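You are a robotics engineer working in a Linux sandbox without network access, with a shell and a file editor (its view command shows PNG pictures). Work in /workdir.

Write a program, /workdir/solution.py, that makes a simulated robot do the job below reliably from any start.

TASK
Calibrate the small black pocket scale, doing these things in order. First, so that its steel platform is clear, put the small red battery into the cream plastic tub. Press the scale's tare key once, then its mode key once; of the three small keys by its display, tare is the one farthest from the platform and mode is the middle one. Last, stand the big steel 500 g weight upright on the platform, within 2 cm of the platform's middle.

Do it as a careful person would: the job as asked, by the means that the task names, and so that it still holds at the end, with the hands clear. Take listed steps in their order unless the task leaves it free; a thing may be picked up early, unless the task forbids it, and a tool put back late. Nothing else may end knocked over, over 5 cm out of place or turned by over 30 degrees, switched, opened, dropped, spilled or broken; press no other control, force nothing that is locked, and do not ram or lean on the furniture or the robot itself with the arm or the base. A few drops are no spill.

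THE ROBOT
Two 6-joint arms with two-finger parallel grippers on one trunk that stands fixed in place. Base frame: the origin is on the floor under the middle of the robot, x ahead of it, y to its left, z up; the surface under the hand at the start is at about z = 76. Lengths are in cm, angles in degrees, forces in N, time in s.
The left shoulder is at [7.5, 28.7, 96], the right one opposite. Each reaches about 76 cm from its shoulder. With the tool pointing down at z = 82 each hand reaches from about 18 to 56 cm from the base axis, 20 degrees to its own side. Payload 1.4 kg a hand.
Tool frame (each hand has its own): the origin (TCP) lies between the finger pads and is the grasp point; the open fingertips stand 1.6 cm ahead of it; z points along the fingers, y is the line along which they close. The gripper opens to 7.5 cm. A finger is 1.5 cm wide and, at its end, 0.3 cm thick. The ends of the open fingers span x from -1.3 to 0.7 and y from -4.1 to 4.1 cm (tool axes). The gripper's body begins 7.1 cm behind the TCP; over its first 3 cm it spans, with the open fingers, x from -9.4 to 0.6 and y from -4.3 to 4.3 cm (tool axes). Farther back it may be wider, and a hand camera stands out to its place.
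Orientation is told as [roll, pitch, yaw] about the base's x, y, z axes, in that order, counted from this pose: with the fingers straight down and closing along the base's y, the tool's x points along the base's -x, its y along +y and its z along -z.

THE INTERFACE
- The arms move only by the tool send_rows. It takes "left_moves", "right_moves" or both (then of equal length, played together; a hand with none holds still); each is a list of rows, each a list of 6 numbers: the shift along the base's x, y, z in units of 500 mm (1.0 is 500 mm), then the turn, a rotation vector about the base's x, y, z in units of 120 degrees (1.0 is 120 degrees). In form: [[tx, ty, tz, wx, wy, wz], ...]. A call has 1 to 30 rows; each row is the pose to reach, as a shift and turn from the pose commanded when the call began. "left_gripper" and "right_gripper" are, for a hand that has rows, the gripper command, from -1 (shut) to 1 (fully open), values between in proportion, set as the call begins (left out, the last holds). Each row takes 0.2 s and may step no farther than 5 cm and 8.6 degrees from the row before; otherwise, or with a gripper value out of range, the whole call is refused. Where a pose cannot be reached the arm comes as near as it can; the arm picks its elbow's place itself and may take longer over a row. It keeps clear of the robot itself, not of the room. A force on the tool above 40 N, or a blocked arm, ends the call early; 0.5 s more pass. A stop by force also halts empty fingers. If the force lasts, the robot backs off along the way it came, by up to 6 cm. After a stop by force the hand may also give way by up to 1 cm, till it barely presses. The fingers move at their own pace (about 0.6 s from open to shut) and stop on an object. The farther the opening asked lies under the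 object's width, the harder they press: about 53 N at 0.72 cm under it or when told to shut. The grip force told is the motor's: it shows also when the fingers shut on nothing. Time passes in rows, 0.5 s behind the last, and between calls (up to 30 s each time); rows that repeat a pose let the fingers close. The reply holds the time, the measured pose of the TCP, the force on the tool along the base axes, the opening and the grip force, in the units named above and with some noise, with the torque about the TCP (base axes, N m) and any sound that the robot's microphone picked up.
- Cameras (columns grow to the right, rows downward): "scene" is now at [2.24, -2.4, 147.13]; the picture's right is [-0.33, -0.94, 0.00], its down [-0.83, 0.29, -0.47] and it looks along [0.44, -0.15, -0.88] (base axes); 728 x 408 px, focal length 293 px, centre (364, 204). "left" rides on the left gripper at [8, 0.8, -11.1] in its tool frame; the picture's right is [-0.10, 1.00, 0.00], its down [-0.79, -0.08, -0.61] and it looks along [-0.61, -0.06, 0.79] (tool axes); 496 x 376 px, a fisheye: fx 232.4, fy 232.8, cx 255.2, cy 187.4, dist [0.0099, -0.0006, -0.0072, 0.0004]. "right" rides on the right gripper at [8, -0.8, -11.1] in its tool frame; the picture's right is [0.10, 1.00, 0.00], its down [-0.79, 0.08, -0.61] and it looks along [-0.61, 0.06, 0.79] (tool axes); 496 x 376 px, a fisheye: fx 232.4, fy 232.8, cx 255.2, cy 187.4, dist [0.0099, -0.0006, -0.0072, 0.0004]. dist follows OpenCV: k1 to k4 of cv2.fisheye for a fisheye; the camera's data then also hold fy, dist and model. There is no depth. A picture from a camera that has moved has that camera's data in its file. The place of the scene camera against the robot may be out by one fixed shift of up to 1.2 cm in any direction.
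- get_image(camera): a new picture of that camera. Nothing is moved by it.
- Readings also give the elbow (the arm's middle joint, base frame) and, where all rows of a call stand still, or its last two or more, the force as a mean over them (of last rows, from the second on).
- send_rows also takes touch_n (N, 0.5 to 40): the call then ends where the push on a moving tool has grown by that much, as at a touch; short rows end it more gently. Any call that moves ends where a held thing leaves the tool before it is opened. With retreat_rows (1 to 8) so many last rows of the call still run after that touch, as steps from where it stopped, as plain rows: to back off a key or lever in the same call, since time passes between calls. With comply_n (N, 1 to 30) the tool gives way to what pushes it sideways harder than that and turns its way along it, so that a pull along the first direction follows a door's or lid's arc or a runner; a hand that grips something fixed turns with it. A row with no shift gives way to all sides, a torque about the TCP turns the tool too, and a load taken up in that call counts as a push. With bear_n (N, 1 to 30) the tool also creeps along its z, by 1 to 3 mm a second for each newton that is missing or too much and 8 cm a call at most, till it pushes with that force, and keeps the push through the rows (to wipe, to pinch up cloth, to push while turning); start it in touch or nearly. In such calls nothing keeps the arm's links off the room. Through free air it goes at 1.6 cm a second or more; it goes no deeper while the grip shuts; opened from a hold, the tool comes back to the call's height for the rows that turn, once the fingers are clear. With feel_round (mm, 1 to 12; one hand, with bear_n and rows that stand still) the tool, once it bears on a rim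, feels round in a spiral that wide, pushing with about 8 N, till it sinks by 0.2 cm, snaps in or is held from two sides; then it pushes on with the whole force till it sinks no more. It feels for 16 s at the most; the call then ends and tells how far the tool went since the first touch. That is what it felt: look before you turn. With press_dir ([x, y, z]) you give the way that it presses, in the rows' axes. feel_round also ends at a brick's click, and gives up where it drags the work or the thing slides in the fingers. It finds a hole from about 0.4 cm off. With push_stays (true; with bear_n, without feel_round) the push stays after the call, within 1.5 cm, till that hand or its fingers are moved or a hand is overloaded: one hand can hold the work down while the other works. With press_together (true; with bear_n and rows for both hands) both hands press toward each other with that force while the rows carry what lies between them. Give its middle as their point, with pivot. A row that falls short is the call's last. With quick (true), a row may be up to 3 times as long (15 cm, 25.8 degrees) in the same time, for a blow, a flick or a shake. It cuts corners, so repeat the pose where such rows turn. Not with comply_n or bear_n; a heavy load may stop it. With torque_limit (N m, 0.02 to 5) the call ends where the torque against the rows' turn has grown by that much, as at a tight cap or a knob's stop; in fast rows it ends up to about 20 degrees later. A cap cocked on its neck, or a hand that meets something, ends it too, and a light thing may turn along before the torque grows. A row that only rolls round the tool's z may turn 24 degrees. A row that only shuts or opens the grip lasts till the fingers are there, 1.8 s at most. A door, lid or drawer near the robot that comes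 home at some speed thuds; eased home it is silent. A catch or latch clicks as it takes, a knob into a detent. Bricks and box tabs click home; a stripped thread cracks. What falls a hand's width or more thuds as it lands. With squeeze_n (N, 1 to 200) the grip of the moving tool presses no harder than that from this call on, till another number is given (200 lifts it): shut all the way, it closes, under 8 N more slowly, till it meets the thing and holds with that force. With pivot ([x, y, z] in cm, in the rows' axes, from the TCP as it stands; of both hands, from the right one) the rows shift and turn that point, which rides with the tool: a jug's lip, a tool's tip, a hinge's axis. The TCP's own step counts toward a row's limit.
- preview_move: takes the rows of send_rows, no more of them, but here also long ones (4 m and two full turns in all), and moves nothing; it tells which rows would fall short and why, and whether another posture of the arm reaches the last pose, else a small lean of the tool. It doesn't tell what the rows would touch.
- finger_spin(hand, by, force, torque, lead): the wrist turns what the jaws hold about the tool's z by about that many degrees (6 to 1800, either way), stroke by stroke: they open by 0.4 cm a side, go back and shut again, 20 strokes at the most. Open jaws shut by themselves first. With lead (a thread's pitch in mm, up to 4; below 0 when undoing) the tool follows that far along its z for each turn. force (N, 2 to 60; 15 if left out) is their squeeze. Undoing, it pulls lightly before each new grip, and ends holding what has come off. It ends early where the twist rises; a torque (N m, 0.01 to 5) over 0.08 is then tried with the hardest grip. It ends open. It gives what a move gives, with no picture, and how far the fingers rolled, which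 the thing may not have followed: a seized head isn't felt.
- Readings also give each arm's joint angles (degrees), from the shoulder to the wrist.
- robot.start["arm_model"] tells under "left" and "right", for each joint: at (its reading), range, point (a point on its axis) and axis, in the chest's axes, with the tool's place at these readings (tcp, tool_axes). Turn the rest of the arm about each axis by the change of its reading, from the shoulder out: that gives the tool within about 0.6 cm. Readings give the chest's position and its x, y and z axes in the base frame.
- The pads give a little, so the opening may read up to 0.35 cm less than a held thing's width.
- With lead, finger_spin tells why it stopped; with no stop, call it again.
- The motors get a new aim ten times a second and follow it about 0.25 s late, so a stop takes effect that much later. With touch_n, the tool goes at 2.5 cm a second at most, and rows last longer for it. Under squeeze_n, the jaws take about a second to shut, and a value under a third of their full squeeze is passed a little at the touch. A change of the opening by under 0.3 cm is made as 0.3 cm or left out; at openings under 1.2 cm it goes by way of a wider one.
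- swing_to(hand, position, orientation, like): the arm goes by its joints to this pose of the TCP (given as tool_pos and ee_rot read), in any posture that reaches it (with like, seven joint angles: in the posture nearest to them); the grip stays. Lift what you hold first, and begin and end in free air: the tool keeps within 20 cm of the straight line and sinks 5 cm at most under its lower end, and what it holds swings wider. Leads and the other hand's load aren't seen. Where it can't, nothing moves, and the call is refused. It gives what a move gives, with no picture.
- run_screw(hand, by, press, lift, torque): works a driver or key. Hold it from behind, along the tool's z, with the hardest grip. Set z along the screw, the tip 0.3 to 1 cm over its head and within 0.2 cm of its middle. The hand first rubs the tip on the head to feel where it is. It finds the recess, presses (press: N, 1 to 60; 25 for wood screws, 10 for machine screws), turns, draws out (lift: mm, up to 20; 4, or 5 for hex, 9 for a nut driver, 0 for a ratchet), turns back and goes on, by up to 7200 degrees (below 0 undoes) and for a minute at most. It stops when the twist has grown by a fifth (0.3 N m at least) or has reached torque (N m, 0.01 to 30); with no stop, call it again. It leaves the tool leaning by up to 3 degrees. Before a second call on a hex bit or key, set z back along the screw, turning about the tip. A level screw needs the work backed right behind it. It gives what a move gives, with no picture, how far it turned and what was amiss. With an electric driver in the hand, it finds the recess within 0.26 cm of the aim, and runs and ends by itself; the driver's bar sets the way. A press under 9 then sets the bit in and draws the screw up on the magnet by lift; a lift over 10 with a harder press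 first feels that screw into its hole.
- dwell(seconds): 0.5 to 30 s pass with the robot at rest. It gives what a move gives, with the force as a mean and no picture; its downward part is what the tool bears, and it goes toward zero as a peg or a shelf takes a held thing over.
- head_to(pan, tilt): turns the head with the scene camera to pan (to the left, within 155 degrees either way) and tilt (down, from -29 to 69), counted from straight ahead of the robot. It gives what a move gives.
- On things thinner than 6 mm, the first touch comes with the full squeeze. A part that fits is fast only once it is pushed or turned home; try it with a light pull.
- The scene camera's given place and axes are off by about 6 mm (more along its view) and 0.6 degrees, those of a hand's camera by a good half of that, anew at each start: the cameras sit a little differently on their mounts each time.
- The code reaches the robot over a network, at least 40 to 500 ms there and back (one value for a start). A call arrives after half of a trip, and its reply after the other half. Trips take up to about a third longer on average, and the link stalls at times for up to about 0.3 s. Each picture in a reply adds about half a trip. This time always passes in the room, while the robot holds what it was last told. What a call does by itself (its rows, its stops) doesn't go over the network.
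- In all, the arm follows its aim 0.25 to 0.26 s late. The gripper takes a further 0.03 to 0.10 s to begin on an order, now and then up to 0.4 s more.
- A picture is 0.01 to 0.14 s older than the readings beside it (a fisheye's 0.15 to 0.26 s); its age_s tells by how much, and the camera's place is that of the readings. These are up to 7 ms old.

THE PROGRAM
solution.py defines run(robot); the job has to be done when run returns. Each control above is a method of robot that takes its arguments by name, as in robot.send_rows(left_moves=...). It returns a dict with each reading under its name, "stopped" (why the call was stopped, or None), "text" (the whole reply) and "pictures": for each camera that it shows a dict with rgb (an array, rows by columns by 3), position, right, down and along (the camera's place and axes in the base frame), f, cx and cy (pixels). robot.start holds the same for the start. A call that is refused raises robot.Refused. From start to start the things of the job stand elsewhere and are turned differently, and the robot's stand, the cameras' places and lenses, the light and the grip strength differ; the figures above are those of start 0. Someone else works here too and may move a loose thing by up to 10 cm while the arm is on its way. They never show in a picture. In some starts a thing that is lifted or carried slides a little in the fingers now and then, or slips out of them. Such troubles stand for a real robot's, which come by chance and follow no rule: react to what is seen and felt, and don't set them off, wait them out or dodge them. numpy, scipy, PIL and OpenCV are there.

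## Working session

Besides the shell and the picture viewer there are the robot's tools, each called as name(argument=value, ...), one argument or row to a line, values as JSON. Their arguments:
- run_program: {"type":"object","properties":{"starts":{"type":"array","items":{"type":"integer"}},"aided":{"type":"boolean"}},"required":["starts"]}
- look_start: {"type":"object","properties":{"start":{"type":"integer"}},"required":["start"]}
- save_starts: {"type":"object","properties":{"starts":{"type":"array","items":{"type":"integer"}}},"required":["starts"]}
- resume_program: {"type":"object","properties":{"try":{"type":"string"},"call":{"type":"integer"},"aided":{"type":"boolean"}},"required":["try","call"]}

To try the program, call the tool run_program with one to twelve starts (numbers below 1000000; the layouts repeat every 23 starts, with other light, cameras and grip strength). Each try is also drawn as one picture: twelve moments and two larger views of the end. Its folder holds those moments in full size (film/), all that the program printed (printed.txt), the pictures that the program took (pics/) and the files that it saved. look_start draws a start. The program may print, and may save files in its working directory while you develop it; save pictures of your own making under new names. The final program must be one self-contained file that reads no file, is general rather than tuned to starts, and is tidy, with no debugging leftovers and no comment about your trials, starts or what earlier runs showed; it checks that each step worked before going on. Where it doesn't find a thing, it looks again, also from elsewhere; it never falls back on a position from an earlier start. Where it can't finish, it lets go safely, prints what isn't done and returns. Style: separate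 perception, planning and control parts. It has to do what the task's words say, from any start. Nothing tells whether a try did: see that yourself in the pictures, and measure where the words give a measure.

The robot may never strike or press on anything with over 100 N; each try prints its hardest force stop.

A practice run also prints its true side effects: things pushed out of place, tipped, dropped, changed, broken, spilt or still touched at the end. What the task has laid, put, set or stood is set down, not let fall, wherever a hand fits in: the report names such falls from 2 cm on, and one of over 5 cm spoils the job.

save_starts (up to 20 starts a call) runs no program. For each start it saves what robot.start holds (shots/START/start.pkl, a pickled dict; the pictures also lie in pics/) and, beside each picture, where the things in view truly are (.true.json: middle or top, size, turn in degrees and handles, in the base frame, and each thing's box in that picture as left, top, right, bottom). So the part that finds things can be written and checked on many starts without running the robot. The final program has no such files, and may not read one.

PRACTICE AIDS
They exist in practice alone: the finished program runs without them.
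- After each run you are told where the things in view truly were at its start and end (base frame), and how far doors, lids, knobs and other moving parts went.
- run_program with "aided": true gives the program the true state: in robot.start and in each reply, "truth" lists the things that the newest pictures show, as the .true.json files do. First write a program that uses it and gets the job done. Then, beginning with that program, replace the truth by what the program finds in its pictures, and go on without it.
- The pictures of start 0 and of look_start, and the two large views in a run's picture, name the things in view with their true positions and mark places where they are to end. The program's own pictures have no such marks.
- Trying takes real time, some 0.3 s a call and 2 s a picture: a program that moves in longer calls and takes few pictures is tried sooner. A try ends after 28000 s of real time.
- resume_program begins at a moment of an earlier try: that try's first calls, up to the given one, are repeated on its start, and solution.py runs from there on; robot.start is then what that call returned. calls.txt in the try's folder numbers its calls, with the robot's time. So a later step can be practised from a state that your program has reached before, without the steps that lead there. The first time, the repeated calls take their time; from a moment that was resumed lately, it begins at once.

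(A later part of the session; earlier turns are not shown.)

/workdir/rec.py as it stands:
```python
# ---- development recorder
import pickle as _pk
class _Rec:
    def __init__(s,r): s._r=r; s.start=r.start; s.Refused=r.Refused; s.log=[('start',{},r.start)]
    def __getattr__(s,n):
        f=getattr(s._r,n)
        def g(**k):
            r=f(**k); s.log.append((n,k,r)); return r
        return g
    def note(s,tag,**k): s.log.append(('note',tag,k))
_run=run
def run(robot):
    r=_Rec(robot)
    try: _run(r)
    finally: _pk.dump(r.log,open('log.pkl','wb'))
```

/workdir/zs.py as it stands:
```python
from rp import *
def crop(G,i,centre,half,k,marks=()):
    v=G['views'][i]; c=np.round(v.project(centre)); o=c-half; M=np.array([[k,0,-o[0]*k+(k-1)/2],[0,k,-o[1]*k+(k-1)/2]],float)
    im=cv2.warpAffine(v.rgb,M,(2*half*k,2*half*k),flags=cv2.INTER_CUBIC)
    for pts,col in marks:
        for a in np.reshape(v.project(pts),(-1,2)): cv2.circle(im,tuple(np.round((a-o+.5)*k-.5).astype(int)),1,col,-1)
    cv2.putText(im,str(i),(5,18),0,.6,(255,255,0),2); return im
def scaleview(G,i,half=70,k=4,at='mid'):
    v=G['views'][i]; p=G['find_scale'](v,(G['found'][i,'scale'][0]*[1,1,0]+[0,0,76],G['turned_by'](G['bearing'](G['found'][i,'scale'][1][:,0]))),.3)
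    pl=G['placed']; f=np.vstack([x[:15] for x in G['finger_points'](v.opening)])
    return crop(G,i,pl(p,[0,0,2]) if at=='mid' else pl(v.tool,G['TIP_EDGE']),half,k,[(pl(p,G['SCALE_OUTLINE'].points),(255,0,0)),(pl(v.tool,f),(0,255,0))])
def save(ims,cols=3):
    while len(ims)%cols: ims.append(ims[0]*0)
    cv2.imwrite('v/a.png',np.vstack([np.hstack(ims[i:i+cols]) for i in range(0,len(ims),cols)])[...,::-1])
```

View /workdir/v/a.png

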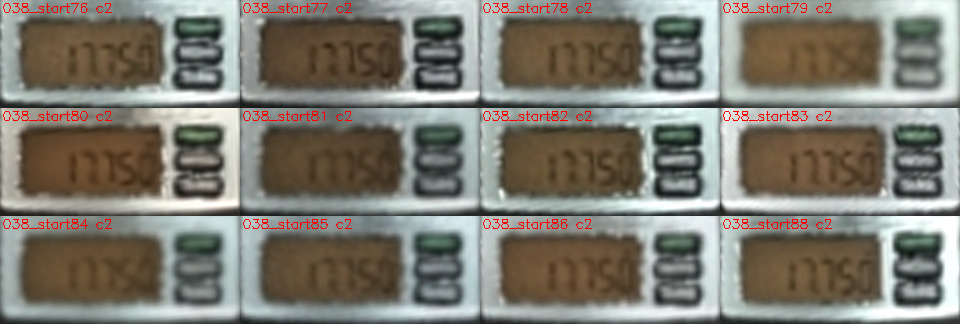

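```bash
cd /workdir && cat build.sh && ./build.sh final && wc -l solution.py && python -c "import ast;ast.parse(open('solution.py').read())" && grep -n -E "open\(|pickle|np\.load|imread|imwrite|truth" solution.py; cat disp.py; ls runs | tail -15
```

```text
#!/bin/sh
cd /workdir; cat src/*.py > solution.py; [ "$1" = final ] || cat rec.py >> solution.py; python -m py_compile solution.py
1725 solution.py
"""python disp.py RUNPREFIX : the display at the end of each run"""
from zs import *
import os
ims=[]
for d in sorted(sum((glob.glob(f'runs/{p}*') for p in sys.argv[1:]),[])):
    r=os.path.basename(d); G=replay(r+'',quiet=True); log=G['R'].log
    ks=[i for (i,n),p in G['found'].items() if n=='scale' and p is not None]
    clicks=[i for i,(n,k,x) in enumerate(log) if x.get('heard')]
    for i in ks[-1:]:
        v=G['views'][i]; v.hidden[:]=False; p=G['find_scale'](v.without(G['weight_body'](G['placed'](G['found'][i,'scale'],G['PLATFORM']))),G['found'][i,'scale'],.3) or G['found'][i,'scale']
        u,w=np.meshgrid(np.linspace(-2.9,-5.6,108),np.linspace(3,-3,240),indexing='ij')
        px=v.project(G['placed'](p,np.dstack([u,w,np.full_like(u,2.03)]))).astype(np.float32)
        im=cv2.remap(v.rgb,px[...,0],px[...,1],cv2.INTER_CUBIC); cv2.putText(im,r+' c%d'%len(clicks),(2,12),0,.45,(255,0,0),1); ims.append(im)
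save(ims,4)
037_start65
037_start70
037_start74
038_start76
038_start77
038_start78
038_start79
038_start80
038_start81
038_start82
038_start83
038_start84
038_start85
038_start86
038_start88
```

```bash
cd /workdir && sed -n 1,420p solution.py
```

```text
"""Calibrate the pocket scale: battery into the tub, tare key, mode key, weight onto the platform.

Lengths are in cm and angles in radians, unless a name says otherwise. A pose is a pair
(position, axes), with the axes as the columns of a matrix.
"""
from copy import copy
from dataclasses import dataclass, replace
from functools import partial
from itertools import product

import cv2
import numpy as np
from scipy.ndimage import gaussian_filter, map_coordinates, maximum_filter
from scipy.optimize import least_squares
from scipy.spatial.transform import Rotation

# ----------------------------------------------------------------------------------------------
# The things, the hand, and some geometry
# ----------------------------------------------------------------------------------------------

TABLE_Z = 76.0
WORK_AREA = np.array([40.0, 0.0, TABLE_Z])
UP = np.array([0.0, 0.0, 1.0])
FINGERS_DOWN = np.diag([-1.0, 1.0, -1.0])

# The scale's frame stands on the table under its middle; x runs from the keys to the platform.
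SCALE_HALF = np.array([6.3, 3.8])
SCALE_TOP = 2.1
PLATFORM = np.array([1.4, 0.0, SCALE_TOP])
KEYS = {"tare": np.array([-4.91, -1.98, SCALE_TOP]),
        "mode": np.array([-4.26, -1.98, SCALE_TOP])}
KEY_ROW_HALF = np.array([0.95, 0.65])      # the three keys, with the mode key in their middle

BATTERY_RADIUS, BATTERY_RED_LENGTH, BATTERY_CAP_LENGTH = 0.5, 3.45, 1.0
TUB_RADIUS, TUB_HEIGHT = 3.48, 6.0
WEIGHT_RADIUS, WEIGHT_HEIGHT = 1.9, 6.6
FALLEN_FOOT, FALLEN_KNOB = np.array([[-2.3, 0.0, 0.0], [3.8, 0.0, 0.0]])    # from the middle of its wall

# Tool frame: the edge of the fingertips on the camera's side, and the outline of one finger
# round its tip, with y counted from the finger's pad.
FULL_OPENING = 7.5
TIP_EDGE = np.array([0.54, 0.0, 1.66])
FINGER_OUTLINE = np.array([
    [0.75, 1.97, -4.39], [0.75, 1.65, -3.64], [0.75, 1.34, -2.89], [0.75, 1.02, -2.14],
    [0.75, 0.65, -1.14], [0.75, 0.52, -0.39], [0.75, 0.39, 0.36], [0.75, 0.27, 1.01],
    [0.54, 0.10, 1.66],
    [-0.73, 0.04, 1.41], [-1.11, 0.03, 0.91], [-1.54, 0.02, 0.36], [-2.12, 0.03, -0.39],
    [-2.70, 0.06, -1.14], [-3.28, 0.08, -1.89]])
FINGER_ROOT = np.array([[0.75, 0.0, -7.1], [0.75, 2.6, -7.1], [0.75, 2.4, -5.0], [-7.0, 0.0, -7.1]])
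CUBE = np.array(list(product((-1.0, 0.0, 1.0), repeat=3)))
GRIPPER_BODY = [-4.4, 0.0, -8.6] + CUBE * [5.0, 4.3, 1.5]
CAMERA_BODY = [8.5, 0.0, -11.8] + CUBE * [2.2, 3.0, 2.2]


class Trouble(Exception):
    """Something did not go as planned."""


def rotation(vector):
    return cv2.Rodrigues(np.asarray(vector, float))[0]


def rotation_vector(matrix):
    return Rotation.from_matrix(matrix).as_rotvec()


def turned_by(yaw):
    return rotation(UP * yaw)


def heading(yaw):
    return np.array([np.cos(yaw), np.sin(yaw), 0.0])


def bearing(vector):
    return np.arctan2(vector[1], vector[0])


def unit(vectors):
    return vectors / (np.linalg.norm(vectors, axis=-1, keepdims=True) + 1e-12)


def wrapped(angle, period=2 * np.pi):
    return (angle + period / 2) % period - period / 2


def at_height(point, z):
    return np.array([point[0], point[1], z])


def ground_distance(a, b):
    return np.hypot(a[0] - b[0], a[1] - b[1])


def placed(pose, points):
    """Points given in the frame of a pose, in the frame that the pose is told in."""
    return pose[0] + np.asarray(points) @ pose[1].T


def within(pose, points):
    """The inverse of placed."""
    return (np.asarray(points) - pose[0]) @ pose[1]


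def relative(frame, pose):
    return within(frame, pose[0]), frame[1].T @ pose[1]


def composed(frame, pose):
    return placed(frame, pose[0]), frame[1] @ pose[1]


def raised(pose, height):
    return pose[0] + height * UP, pose[1]


def over_scale(scale, point):
    return bool((abs(within(scale, point)[:2]) < SCALE_HALF - 0.1).all())


def finger_points(opening):
    """The corners of the two fingers, in the tool's frame."""
    finger = np.vstack([FINGER_OUTLINE, FINGER_ROOT]) + [0, opening / 2, 0]
    return finger, finger * [1, -1, 1]


def hand_points(opening):
    return np.vstack([*finger_points(opening), GRIPPER_BODY, CAMERA_BODY])


# ----------------------------------------------------------------------------------------------
# Perception: pictures in, places of things out
# ----------------------------------------------------------------------------------------------

def camera_pose(picture):
    left, _, right = np.linalg.svd(np.array([picture[k] for k in ("right", "down", "along")]).T)
    return np.array(picture["position"], float), left @ right


class View:
    """A picture, its lens, the camera's pose and the pixels that the robot's own hand hides."""

    def __init__(self, picture, pose=None):
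        self.rgb = np.ascontiguousarray(picture["rgb"])
        self.pose = pose or camera_pose(picture)
        self.focal = np.array([picture["f"], picture.get("fy", picture["f"])])
        self.centre = np.array([picture["cx"], picture["cy"]])
        self.fisheye = picture.get("dist")
        self.hidden = np.zeros(self.rgb.shape[:2], bool)

    def _distortion(self, angle):
        return 1 + angle ** 2 * np.polyval(self.fisheye[::-1], angle ** 2)

    def project(self, points):
        local = within(self.pose, points)
        if self.fisheye is None:
            return local[..., :2] / np.maximum(local[..., 2:], 1e-3) * self.focal + self.centre
        radius = np.linalg.norm(local[..., :2], axis=-1, keepdims=True) + 1e-9
        angle = np.arctan2(radius, local[..., 2:])
        angle = angle * self._distortion(np.minimum(angle, 1.4))
        return local[..., :2] * angle / radius * self.focal + self.centre

    def rays(self, pixels):
        flat = (np.asarray(pixels, float) - self.centre) / self.focal
        radius = np.linalg.norm(flat, axis=-1, keepdims=True) + 1e-9
        angle = np.arctan(radius) if self.fisheye is None else radius
        if self.fisheye is not None:
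            for _ in range(5):
                angle = radius / self._distortion(angle)
        return np.concatenate([flat * np.sin(angle) / radius, np.cos(angle)], -1) @ self.pose[1].T

    def on_plane(self, pixels, z):
        rays = self.rays(pixels)
        return self.pose[0] + rays * (z - self.pose[0][2]) / np.minimum(rays[..., 2:], -1e-3)

    def sees(self, pixels):
        last = np.array(self.hidden.shape[::-1]) - 1
        index = np.clip(np.round(pixels), 0, last).astype(int)
        inside = ((pixels > 2) & (pixels < last - 2)).all(-1)
        return inside & ~self.hidden[index[..., 1], index[..., 0]]

    def sample(self, image, points):
        """An image's values at points in the room, and which of these are in view."""
        pixels = self.project(points)
        values = map_coordinates(image, [pixels[..., 1], pixels[..., 0]], order=1, mode="nearest")
        return values, self.sees(pixels)

    def pixels_per_cm(self, point):
        return self.focal[0] / np.linalg.norm(point - self.pose[0])

    def brightness(self):
        return gaussian_filter(self.rgb[..., 1:].mean(2), 0.5)

    def hide(self, points, margin=4):
        """Count as hidden what lies behind the convex body with these corners."""
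        mask = np.zeros(self.hidden.shape, np.uint8)
        corners = np.round(np.clip(self.project(points), -1e4, 1e4)).astype(np.int32)
        cv2.fillConvexPoly(mask, cv2.convexHull(corners), 1)
        self.hidden |= cv2.dilate(mask, np.ones((2 * margin + 1,) * 2, np.uint8)) > 0

    def without(self, points):
        """A copy in which this body is hidden too."""
        view = copy(self)
        view.hidden = self.hidden.copy()
        view.hide(points)
        return view

    def hide_own_hand(self, tool, opening):
        for finger in finger_points(opening):
            self.hide(placed(tool, finger))
        self.hidden[int(self.project(placed(tool, [0.75, 0, -6.2]))[1]) - 4:] = True


class TopView:
    """A level patch at height z as seen from straight above: rows along x, columns along y."""

    def __init__(self, view, middle, half, z, resolution):
        self.resolution = resolution
        steps = np.arange(-half, half, 0.5 / resolution)
        x, y = np.meshgrid(middle[0] + steps, middle[1] + steps, indexing="ij")
        points = np.dstack([x, y, np.full_like(x, z)])
        pixels = view.project(points).astype(np.float32)
        rgb = cv2.remap(view.rgb, pixels[..., 0], pixels[..., 1], cv2.INTER_LINEAR,
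                        borderMode=cv2.BORDER_REPLICATE)
        self.rgb, self.points, self.seen = (
            cv2.resize(layer.astype(np.float32), None, fx=0.5, fy=0.5, interpolation=cv2.INTER_AREA)
            for layer in (rgb, points, view.sees(pixels)))


def correlate(image, kernel):
    return cv2.filter2D(image.astype(np.float32), -1, kernel.astype(np.float32),
                        borderType=cv2.BORDER_REPLICATE)


@dataclass
class Outline:
    """Points on a thing's edges, in its own frame."""
    points: np.ndarray
    along: np.ndarray      # the direction of the edge
    rising: np.ndarray     # the direction in which the picture's value rises
    room: np.ndarray       # how far the edge may be sought without mistaking another for it


@dataclass
class Fit:
    pose: tuple
    score: float           # the share of the visible outline that the picture confirms
    visible: float         # the share of the outline that is in view


def steepest_rise(image, pixels, normals, reach):
    """Where the image rises most along each normal, within reach pixels, and by how much."""
    steps = np.arange(-reach - 1, reach + 1.01, 0.25)
    samples = pixels[:, None] + normals[:, None] * steps[:, None]
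    profile = map_coordinates(image, [samples[..., 1], samples[..., 0]], order=1, mode="nearest")
    rise, steps = profile[:, 6:] - profile[:, :-6], steps[3:-3]
    before, here, after = rise[:, :-2], rise[:, 1:-1], rise[:, 2:]
    peaks = np.where((here > before) & (here >= after), here, 0.0)
    best = (peaks * np.exp(-0.35 * (steps[1:-1] / reach) ** 2)).argmax(1)
    pick = np.arange(len(best)), best
    bend = np.minimum(before[pick] - 2 * here[pick] + after[pick], -1e-9)
    offset = steps[1:-1][best] + 0.25 * np.clip((before[pick] - after[pick]) / (2 * bend), -1, 1)
    return pixels + normals * offset[:, None], peaks[pick]


def fit_outline(view, image, outline, pose, reaches, contrast, stiffness, tolerance=0.7):
    """Move a pose till its outline lies on the image's edges, sought ever more narrowly.

    stiffness holds the pose back, in pixels per cm of shift and per radian of turn. The blur
    that lets bright areas spread over dark ones is fitted along with the pose.
    """
    start, change = pose, np.zeros(7)
    ppc = view.pixels_per_cm(pose[0])

    def moved(x):
        return start[0] + x[:3], rotation(x[3:6]) @ start[1]

    for reach in reaches:
        pixels, along, rising = (view.project(placed(pose, outline.points + 0.01 * way))
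                                 for way in (0, outline.along, outline.rising))
        normals = unit((along - pixels)[:, ::-1] * [-1, 1])
        normals *= np.sign(((rising - pixels) * normals).sum(1, keepdims=True))
        reach_px = max(1.5, reach * ppc)
        found, strength = steepest_rise(image, pixels, normals, reach_px)
        visible = view.sees(pixels)
        used = visible & (strength > contrast) & (outline.room >= reach)
        if used.sum() < 10:
            return Fit(start, 0.0, visible.mean())

        def gaps(x):
            model = view.project(placed(moved(x), outline.points[used]))
            return ((model - found[used]) * normals[used]).sum(1) - x[6]

        softness = max(tolerance / 2, reach_px / 5)
        change = least_squares(
            lambda x: np.r_[np.sign(g := gaps(x)) * softness * np.sqrt(np.log1p((g / softness) ** 2)),
                            x[:6] * stiffness, 2 * x[6]],
            change, method="lm", max_nfev=200).x
        pose = moved(change)
    return Fit(pose, (abs(gaps(change)) < tolerance).sum() / visible.sum(), visible.mean())


def best_fit(fits, least, ample):
    """The pose of the best fit, if it scores at least so much. An ample score ends the trying."""
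    best = None
    for fit in fits:
        if fit.score >= (best.score if best else least):
            best = fit
            if fit.score >= ample:
                break
    return best.pose if best else None


def find_fingers(view, tool, opening):
    """The tool's pose as the outline of its open fingers shows it."""
    along = np.gradient(FINGER_OUTLINE, axis=0)
    tip = FINGER_OUTLINE[:, 2].argmax()
    along[tip - 1], along[tip], along[tip + 1] = along[tip - 2], [0, 1, 0], along[tip + 2]
    rising = np.array([[0, 1, 0]] * tip + [[0, 0, 1]] + [[0, -1, 0]] * (len(along) - tip - 1))
    both = [np.vstack([part, part * [1, -1, 1]])
            for part in (FINGER_OUTLINE + [0, opening / 2, 0], along, rising)]
    outline = Outline(*both, np.full(2 * len(along), np.inf))
    return fit_outline(view, gaussian_filter(view.rgb.mean(2), 0.5), outline, tool,
                       (0.8, 0.7, 0.35, 0.18, 0.12), 15, [0.5] * 3 + [1e4] * 3)


def scale_outline():
    rows = []

    def edge(start, end, z, rising, room, count):
        rows.extend([*point, z, *rising, room] for point in np.linspace(start, end, count))

    for y in np.linspace(-2.8, 2.8, 23):                                   # the panel's front
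        rows.append([-5.595 + y * y / 60, y, 2.07, 1, -y / 30, 1.0])
    for side in (-1, 1):
        y = 3.05 * side
        edge((-5.2, y), (-2.9, y), 1.97, (0, -side), 1.0, 10)              # the panel's sides
        edge((-2.3, y), (0.5, y), 1.93, (0, -side), 1.0, 10)               # the platform's rails
        edge((2.2, y), (5.3, y), 1.93, (0, -side), 1.0, 10)
        y = -1.98 + 0.64 * side
        edge((-4.95, y), (-3.55, y), 2.05, (0, side), 0.15, 3)             # the ends of the keys
    edge((5.22, -2.4), (5.22, 2.4), 2.08, (-1, 0), 1.0, 18)                # the platform's back
    edge((-5.08, -0.8), (-5.08, 2.3), 2.03, (-1, 0), 0.25, 14)             # the display
    edge((-3.37, -0.8), (-3.37, 2.3), 2.03, (1, 0), 0.25, 14)
    edge((-4.9, -1.07), (-3.5, -1.07), 1.97, (0, -1), 0.25, 7)
    edge((-4.9, 2.51), (-3.5, 2.51), 1.97, (0, 1), 0.25, 7)
    edge((-5.18, -2.35), (-5.18, -1.65), 2.05, (-1, 0), 0.15, 4)           # the row of keys
    edge((-3.35, -2.35), (-3.35, -1.65), 2.10, (1, 0), 0.15, 4)
    edge((-2.765, -2.4), (-2.765, 2.4), 2.05, (-1, 0), 0.15, 16)           # the panel's back
    rows = np.array(rows)
    rising = np.c_[rows[:, 3:5], np.zeros(len(rows))]
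    return Outline(rows[:, :3], np.cross(rising, UP), rising, rows[:, 5])


SCALE_OUTLINE = scale_outline()


def scale_templates(yaw, side_wall, resolution, size):
    """Lightness and warmth of the scale from above; its wall shows shifted by side_wall."""
    count = 2 * int(8.5 * resolution) + 1
    steps = (np.arange(3 * count) - (3 * count - 1) / 2) / (3 * resolution * size)
    grid = np.dstack(np.meshgrid(steps, steps, indexing="ij"))
    axes = turned_by(yaw)[:2, :2]
    outside = np.min([np.linalg.norm(np.maximum(abs((grid - share * side_wall) @ axes)
                                                - SCALE_HALF + 1.2, 0), axis=2) - 1.2
                      for share in (0, 0.5, 1)], axis=0)
    x, y = np.moveaxis(grid @ axes, 2, 0)
    lightness, warmth = (outside > 0) * 1.0, (outside > 0) * 1.0
    for x0, x1, y0, y1, light, warm in ((-5.5, 5.4, -3.1, 3.1, 0.8, 0),         # steel top
                                        (-2.5, 5.3, -2.75, 2.75, 0.7, 0),       # platform
                                        (-5.1, -3.3, -1.1, 2.55, 0.55, 1.2),    # display
                                        (-5.2, -3.3, -2.65, -1.35, 0.35, 0)):   # keys
        part = (x > x0) & (x < x1) & (y > y0) & (y < y1)
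        lightness[part], warmth[part] = light, warm
    window, *layers = (cv2.resize(layer, (count, count), interpolation=cv2.INTER_AREA)
                       for layer in ((outside < 1) * 1.0, lightness, warmth))
    layers = [(layer - np.average(layer, weights=window)) * window for layer in layers]
    return [2 * layer / abs(layer).sum() for layer in layers]


def match_scale(view, middle, half, yaws, sizes=(1.0,)):
    """Rough poses of the scale, as (likeness, pose), the likeliest first."""
    z = TABLE_Z + 2.0
    top = TopView(view, middle, half, z, 3.5)
    grey = top.rgb.mean(2)
    usual = top.seen > 0.5
    if usual.mean() < 0.05:
        return []
    lightness = np.clip(1 + np.log((grey + 1) / (np.percentile(grey[usual], 75) + 1)) / np.log(6), 0, 1)
    warmth = (top.rgb[..., 0] - top.rgb[..., 2]) / (top.rgb[..., 0] + top.rgb[..., 2] + 40)
    warmth = np.clip(warmth / max(np.percentile(warmth[usual], 75), 0.05), 0, 1.3)
    lightness[~usual], warmth[~usual] = 0.7, 0.5
    eye = view.pose[0]
    side_wall = (eye - middle)[:2] * 1.7 / (eye[2] - TABLE_Z)
    matches = []
    for size in sizes:
        for yaw in yaws:
            light, warm = scale_templates(yaw, side_wall, top.resolution, size)
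            response = correlate(lightness, light) + 0.5 * correlate(warmth, warm)
            best = np.unravel_index(response.argmax(), response.shape)
            position = eye + (top.points[best] - eye) / size - (z - TABLE_Z) * UP
            matches.append((response[best], (position, turned_by(yaw))))
    return sorted(matches, key=lambda match: -match[0])


def find_scale(view, expected, least_visible):
    """The scale's full pose in a hand's picture, or None. It may have been moved."""
    def guesses():
        yield expected
        for spread, sizes in ((15, (0.9, 1.0, 1.1)), (180, (1.0,))):
            yaws = bearing(expected[1][:, 0]) + np.radians(np.arange(-spread, spread + 1, 7.5))
            yield from (pose for _, pose in match_scale(view, expected[0], 17, yaws, sizes)[:5])

    def plausible(fit):
        position, axes = fit.pose
        on_table = axes[2, 2] > np.cos(np.radians(10)) and abs(position[2] - TABLE_Z) < 3
        return on_table and fit.visible > least_visible

    image = view.brightness()
    fits = (fit_outline(view, image, SCALE_OUTLINE, guess, (0.7, 0.4, 0.25, 0.15, 0.12), 8,
```

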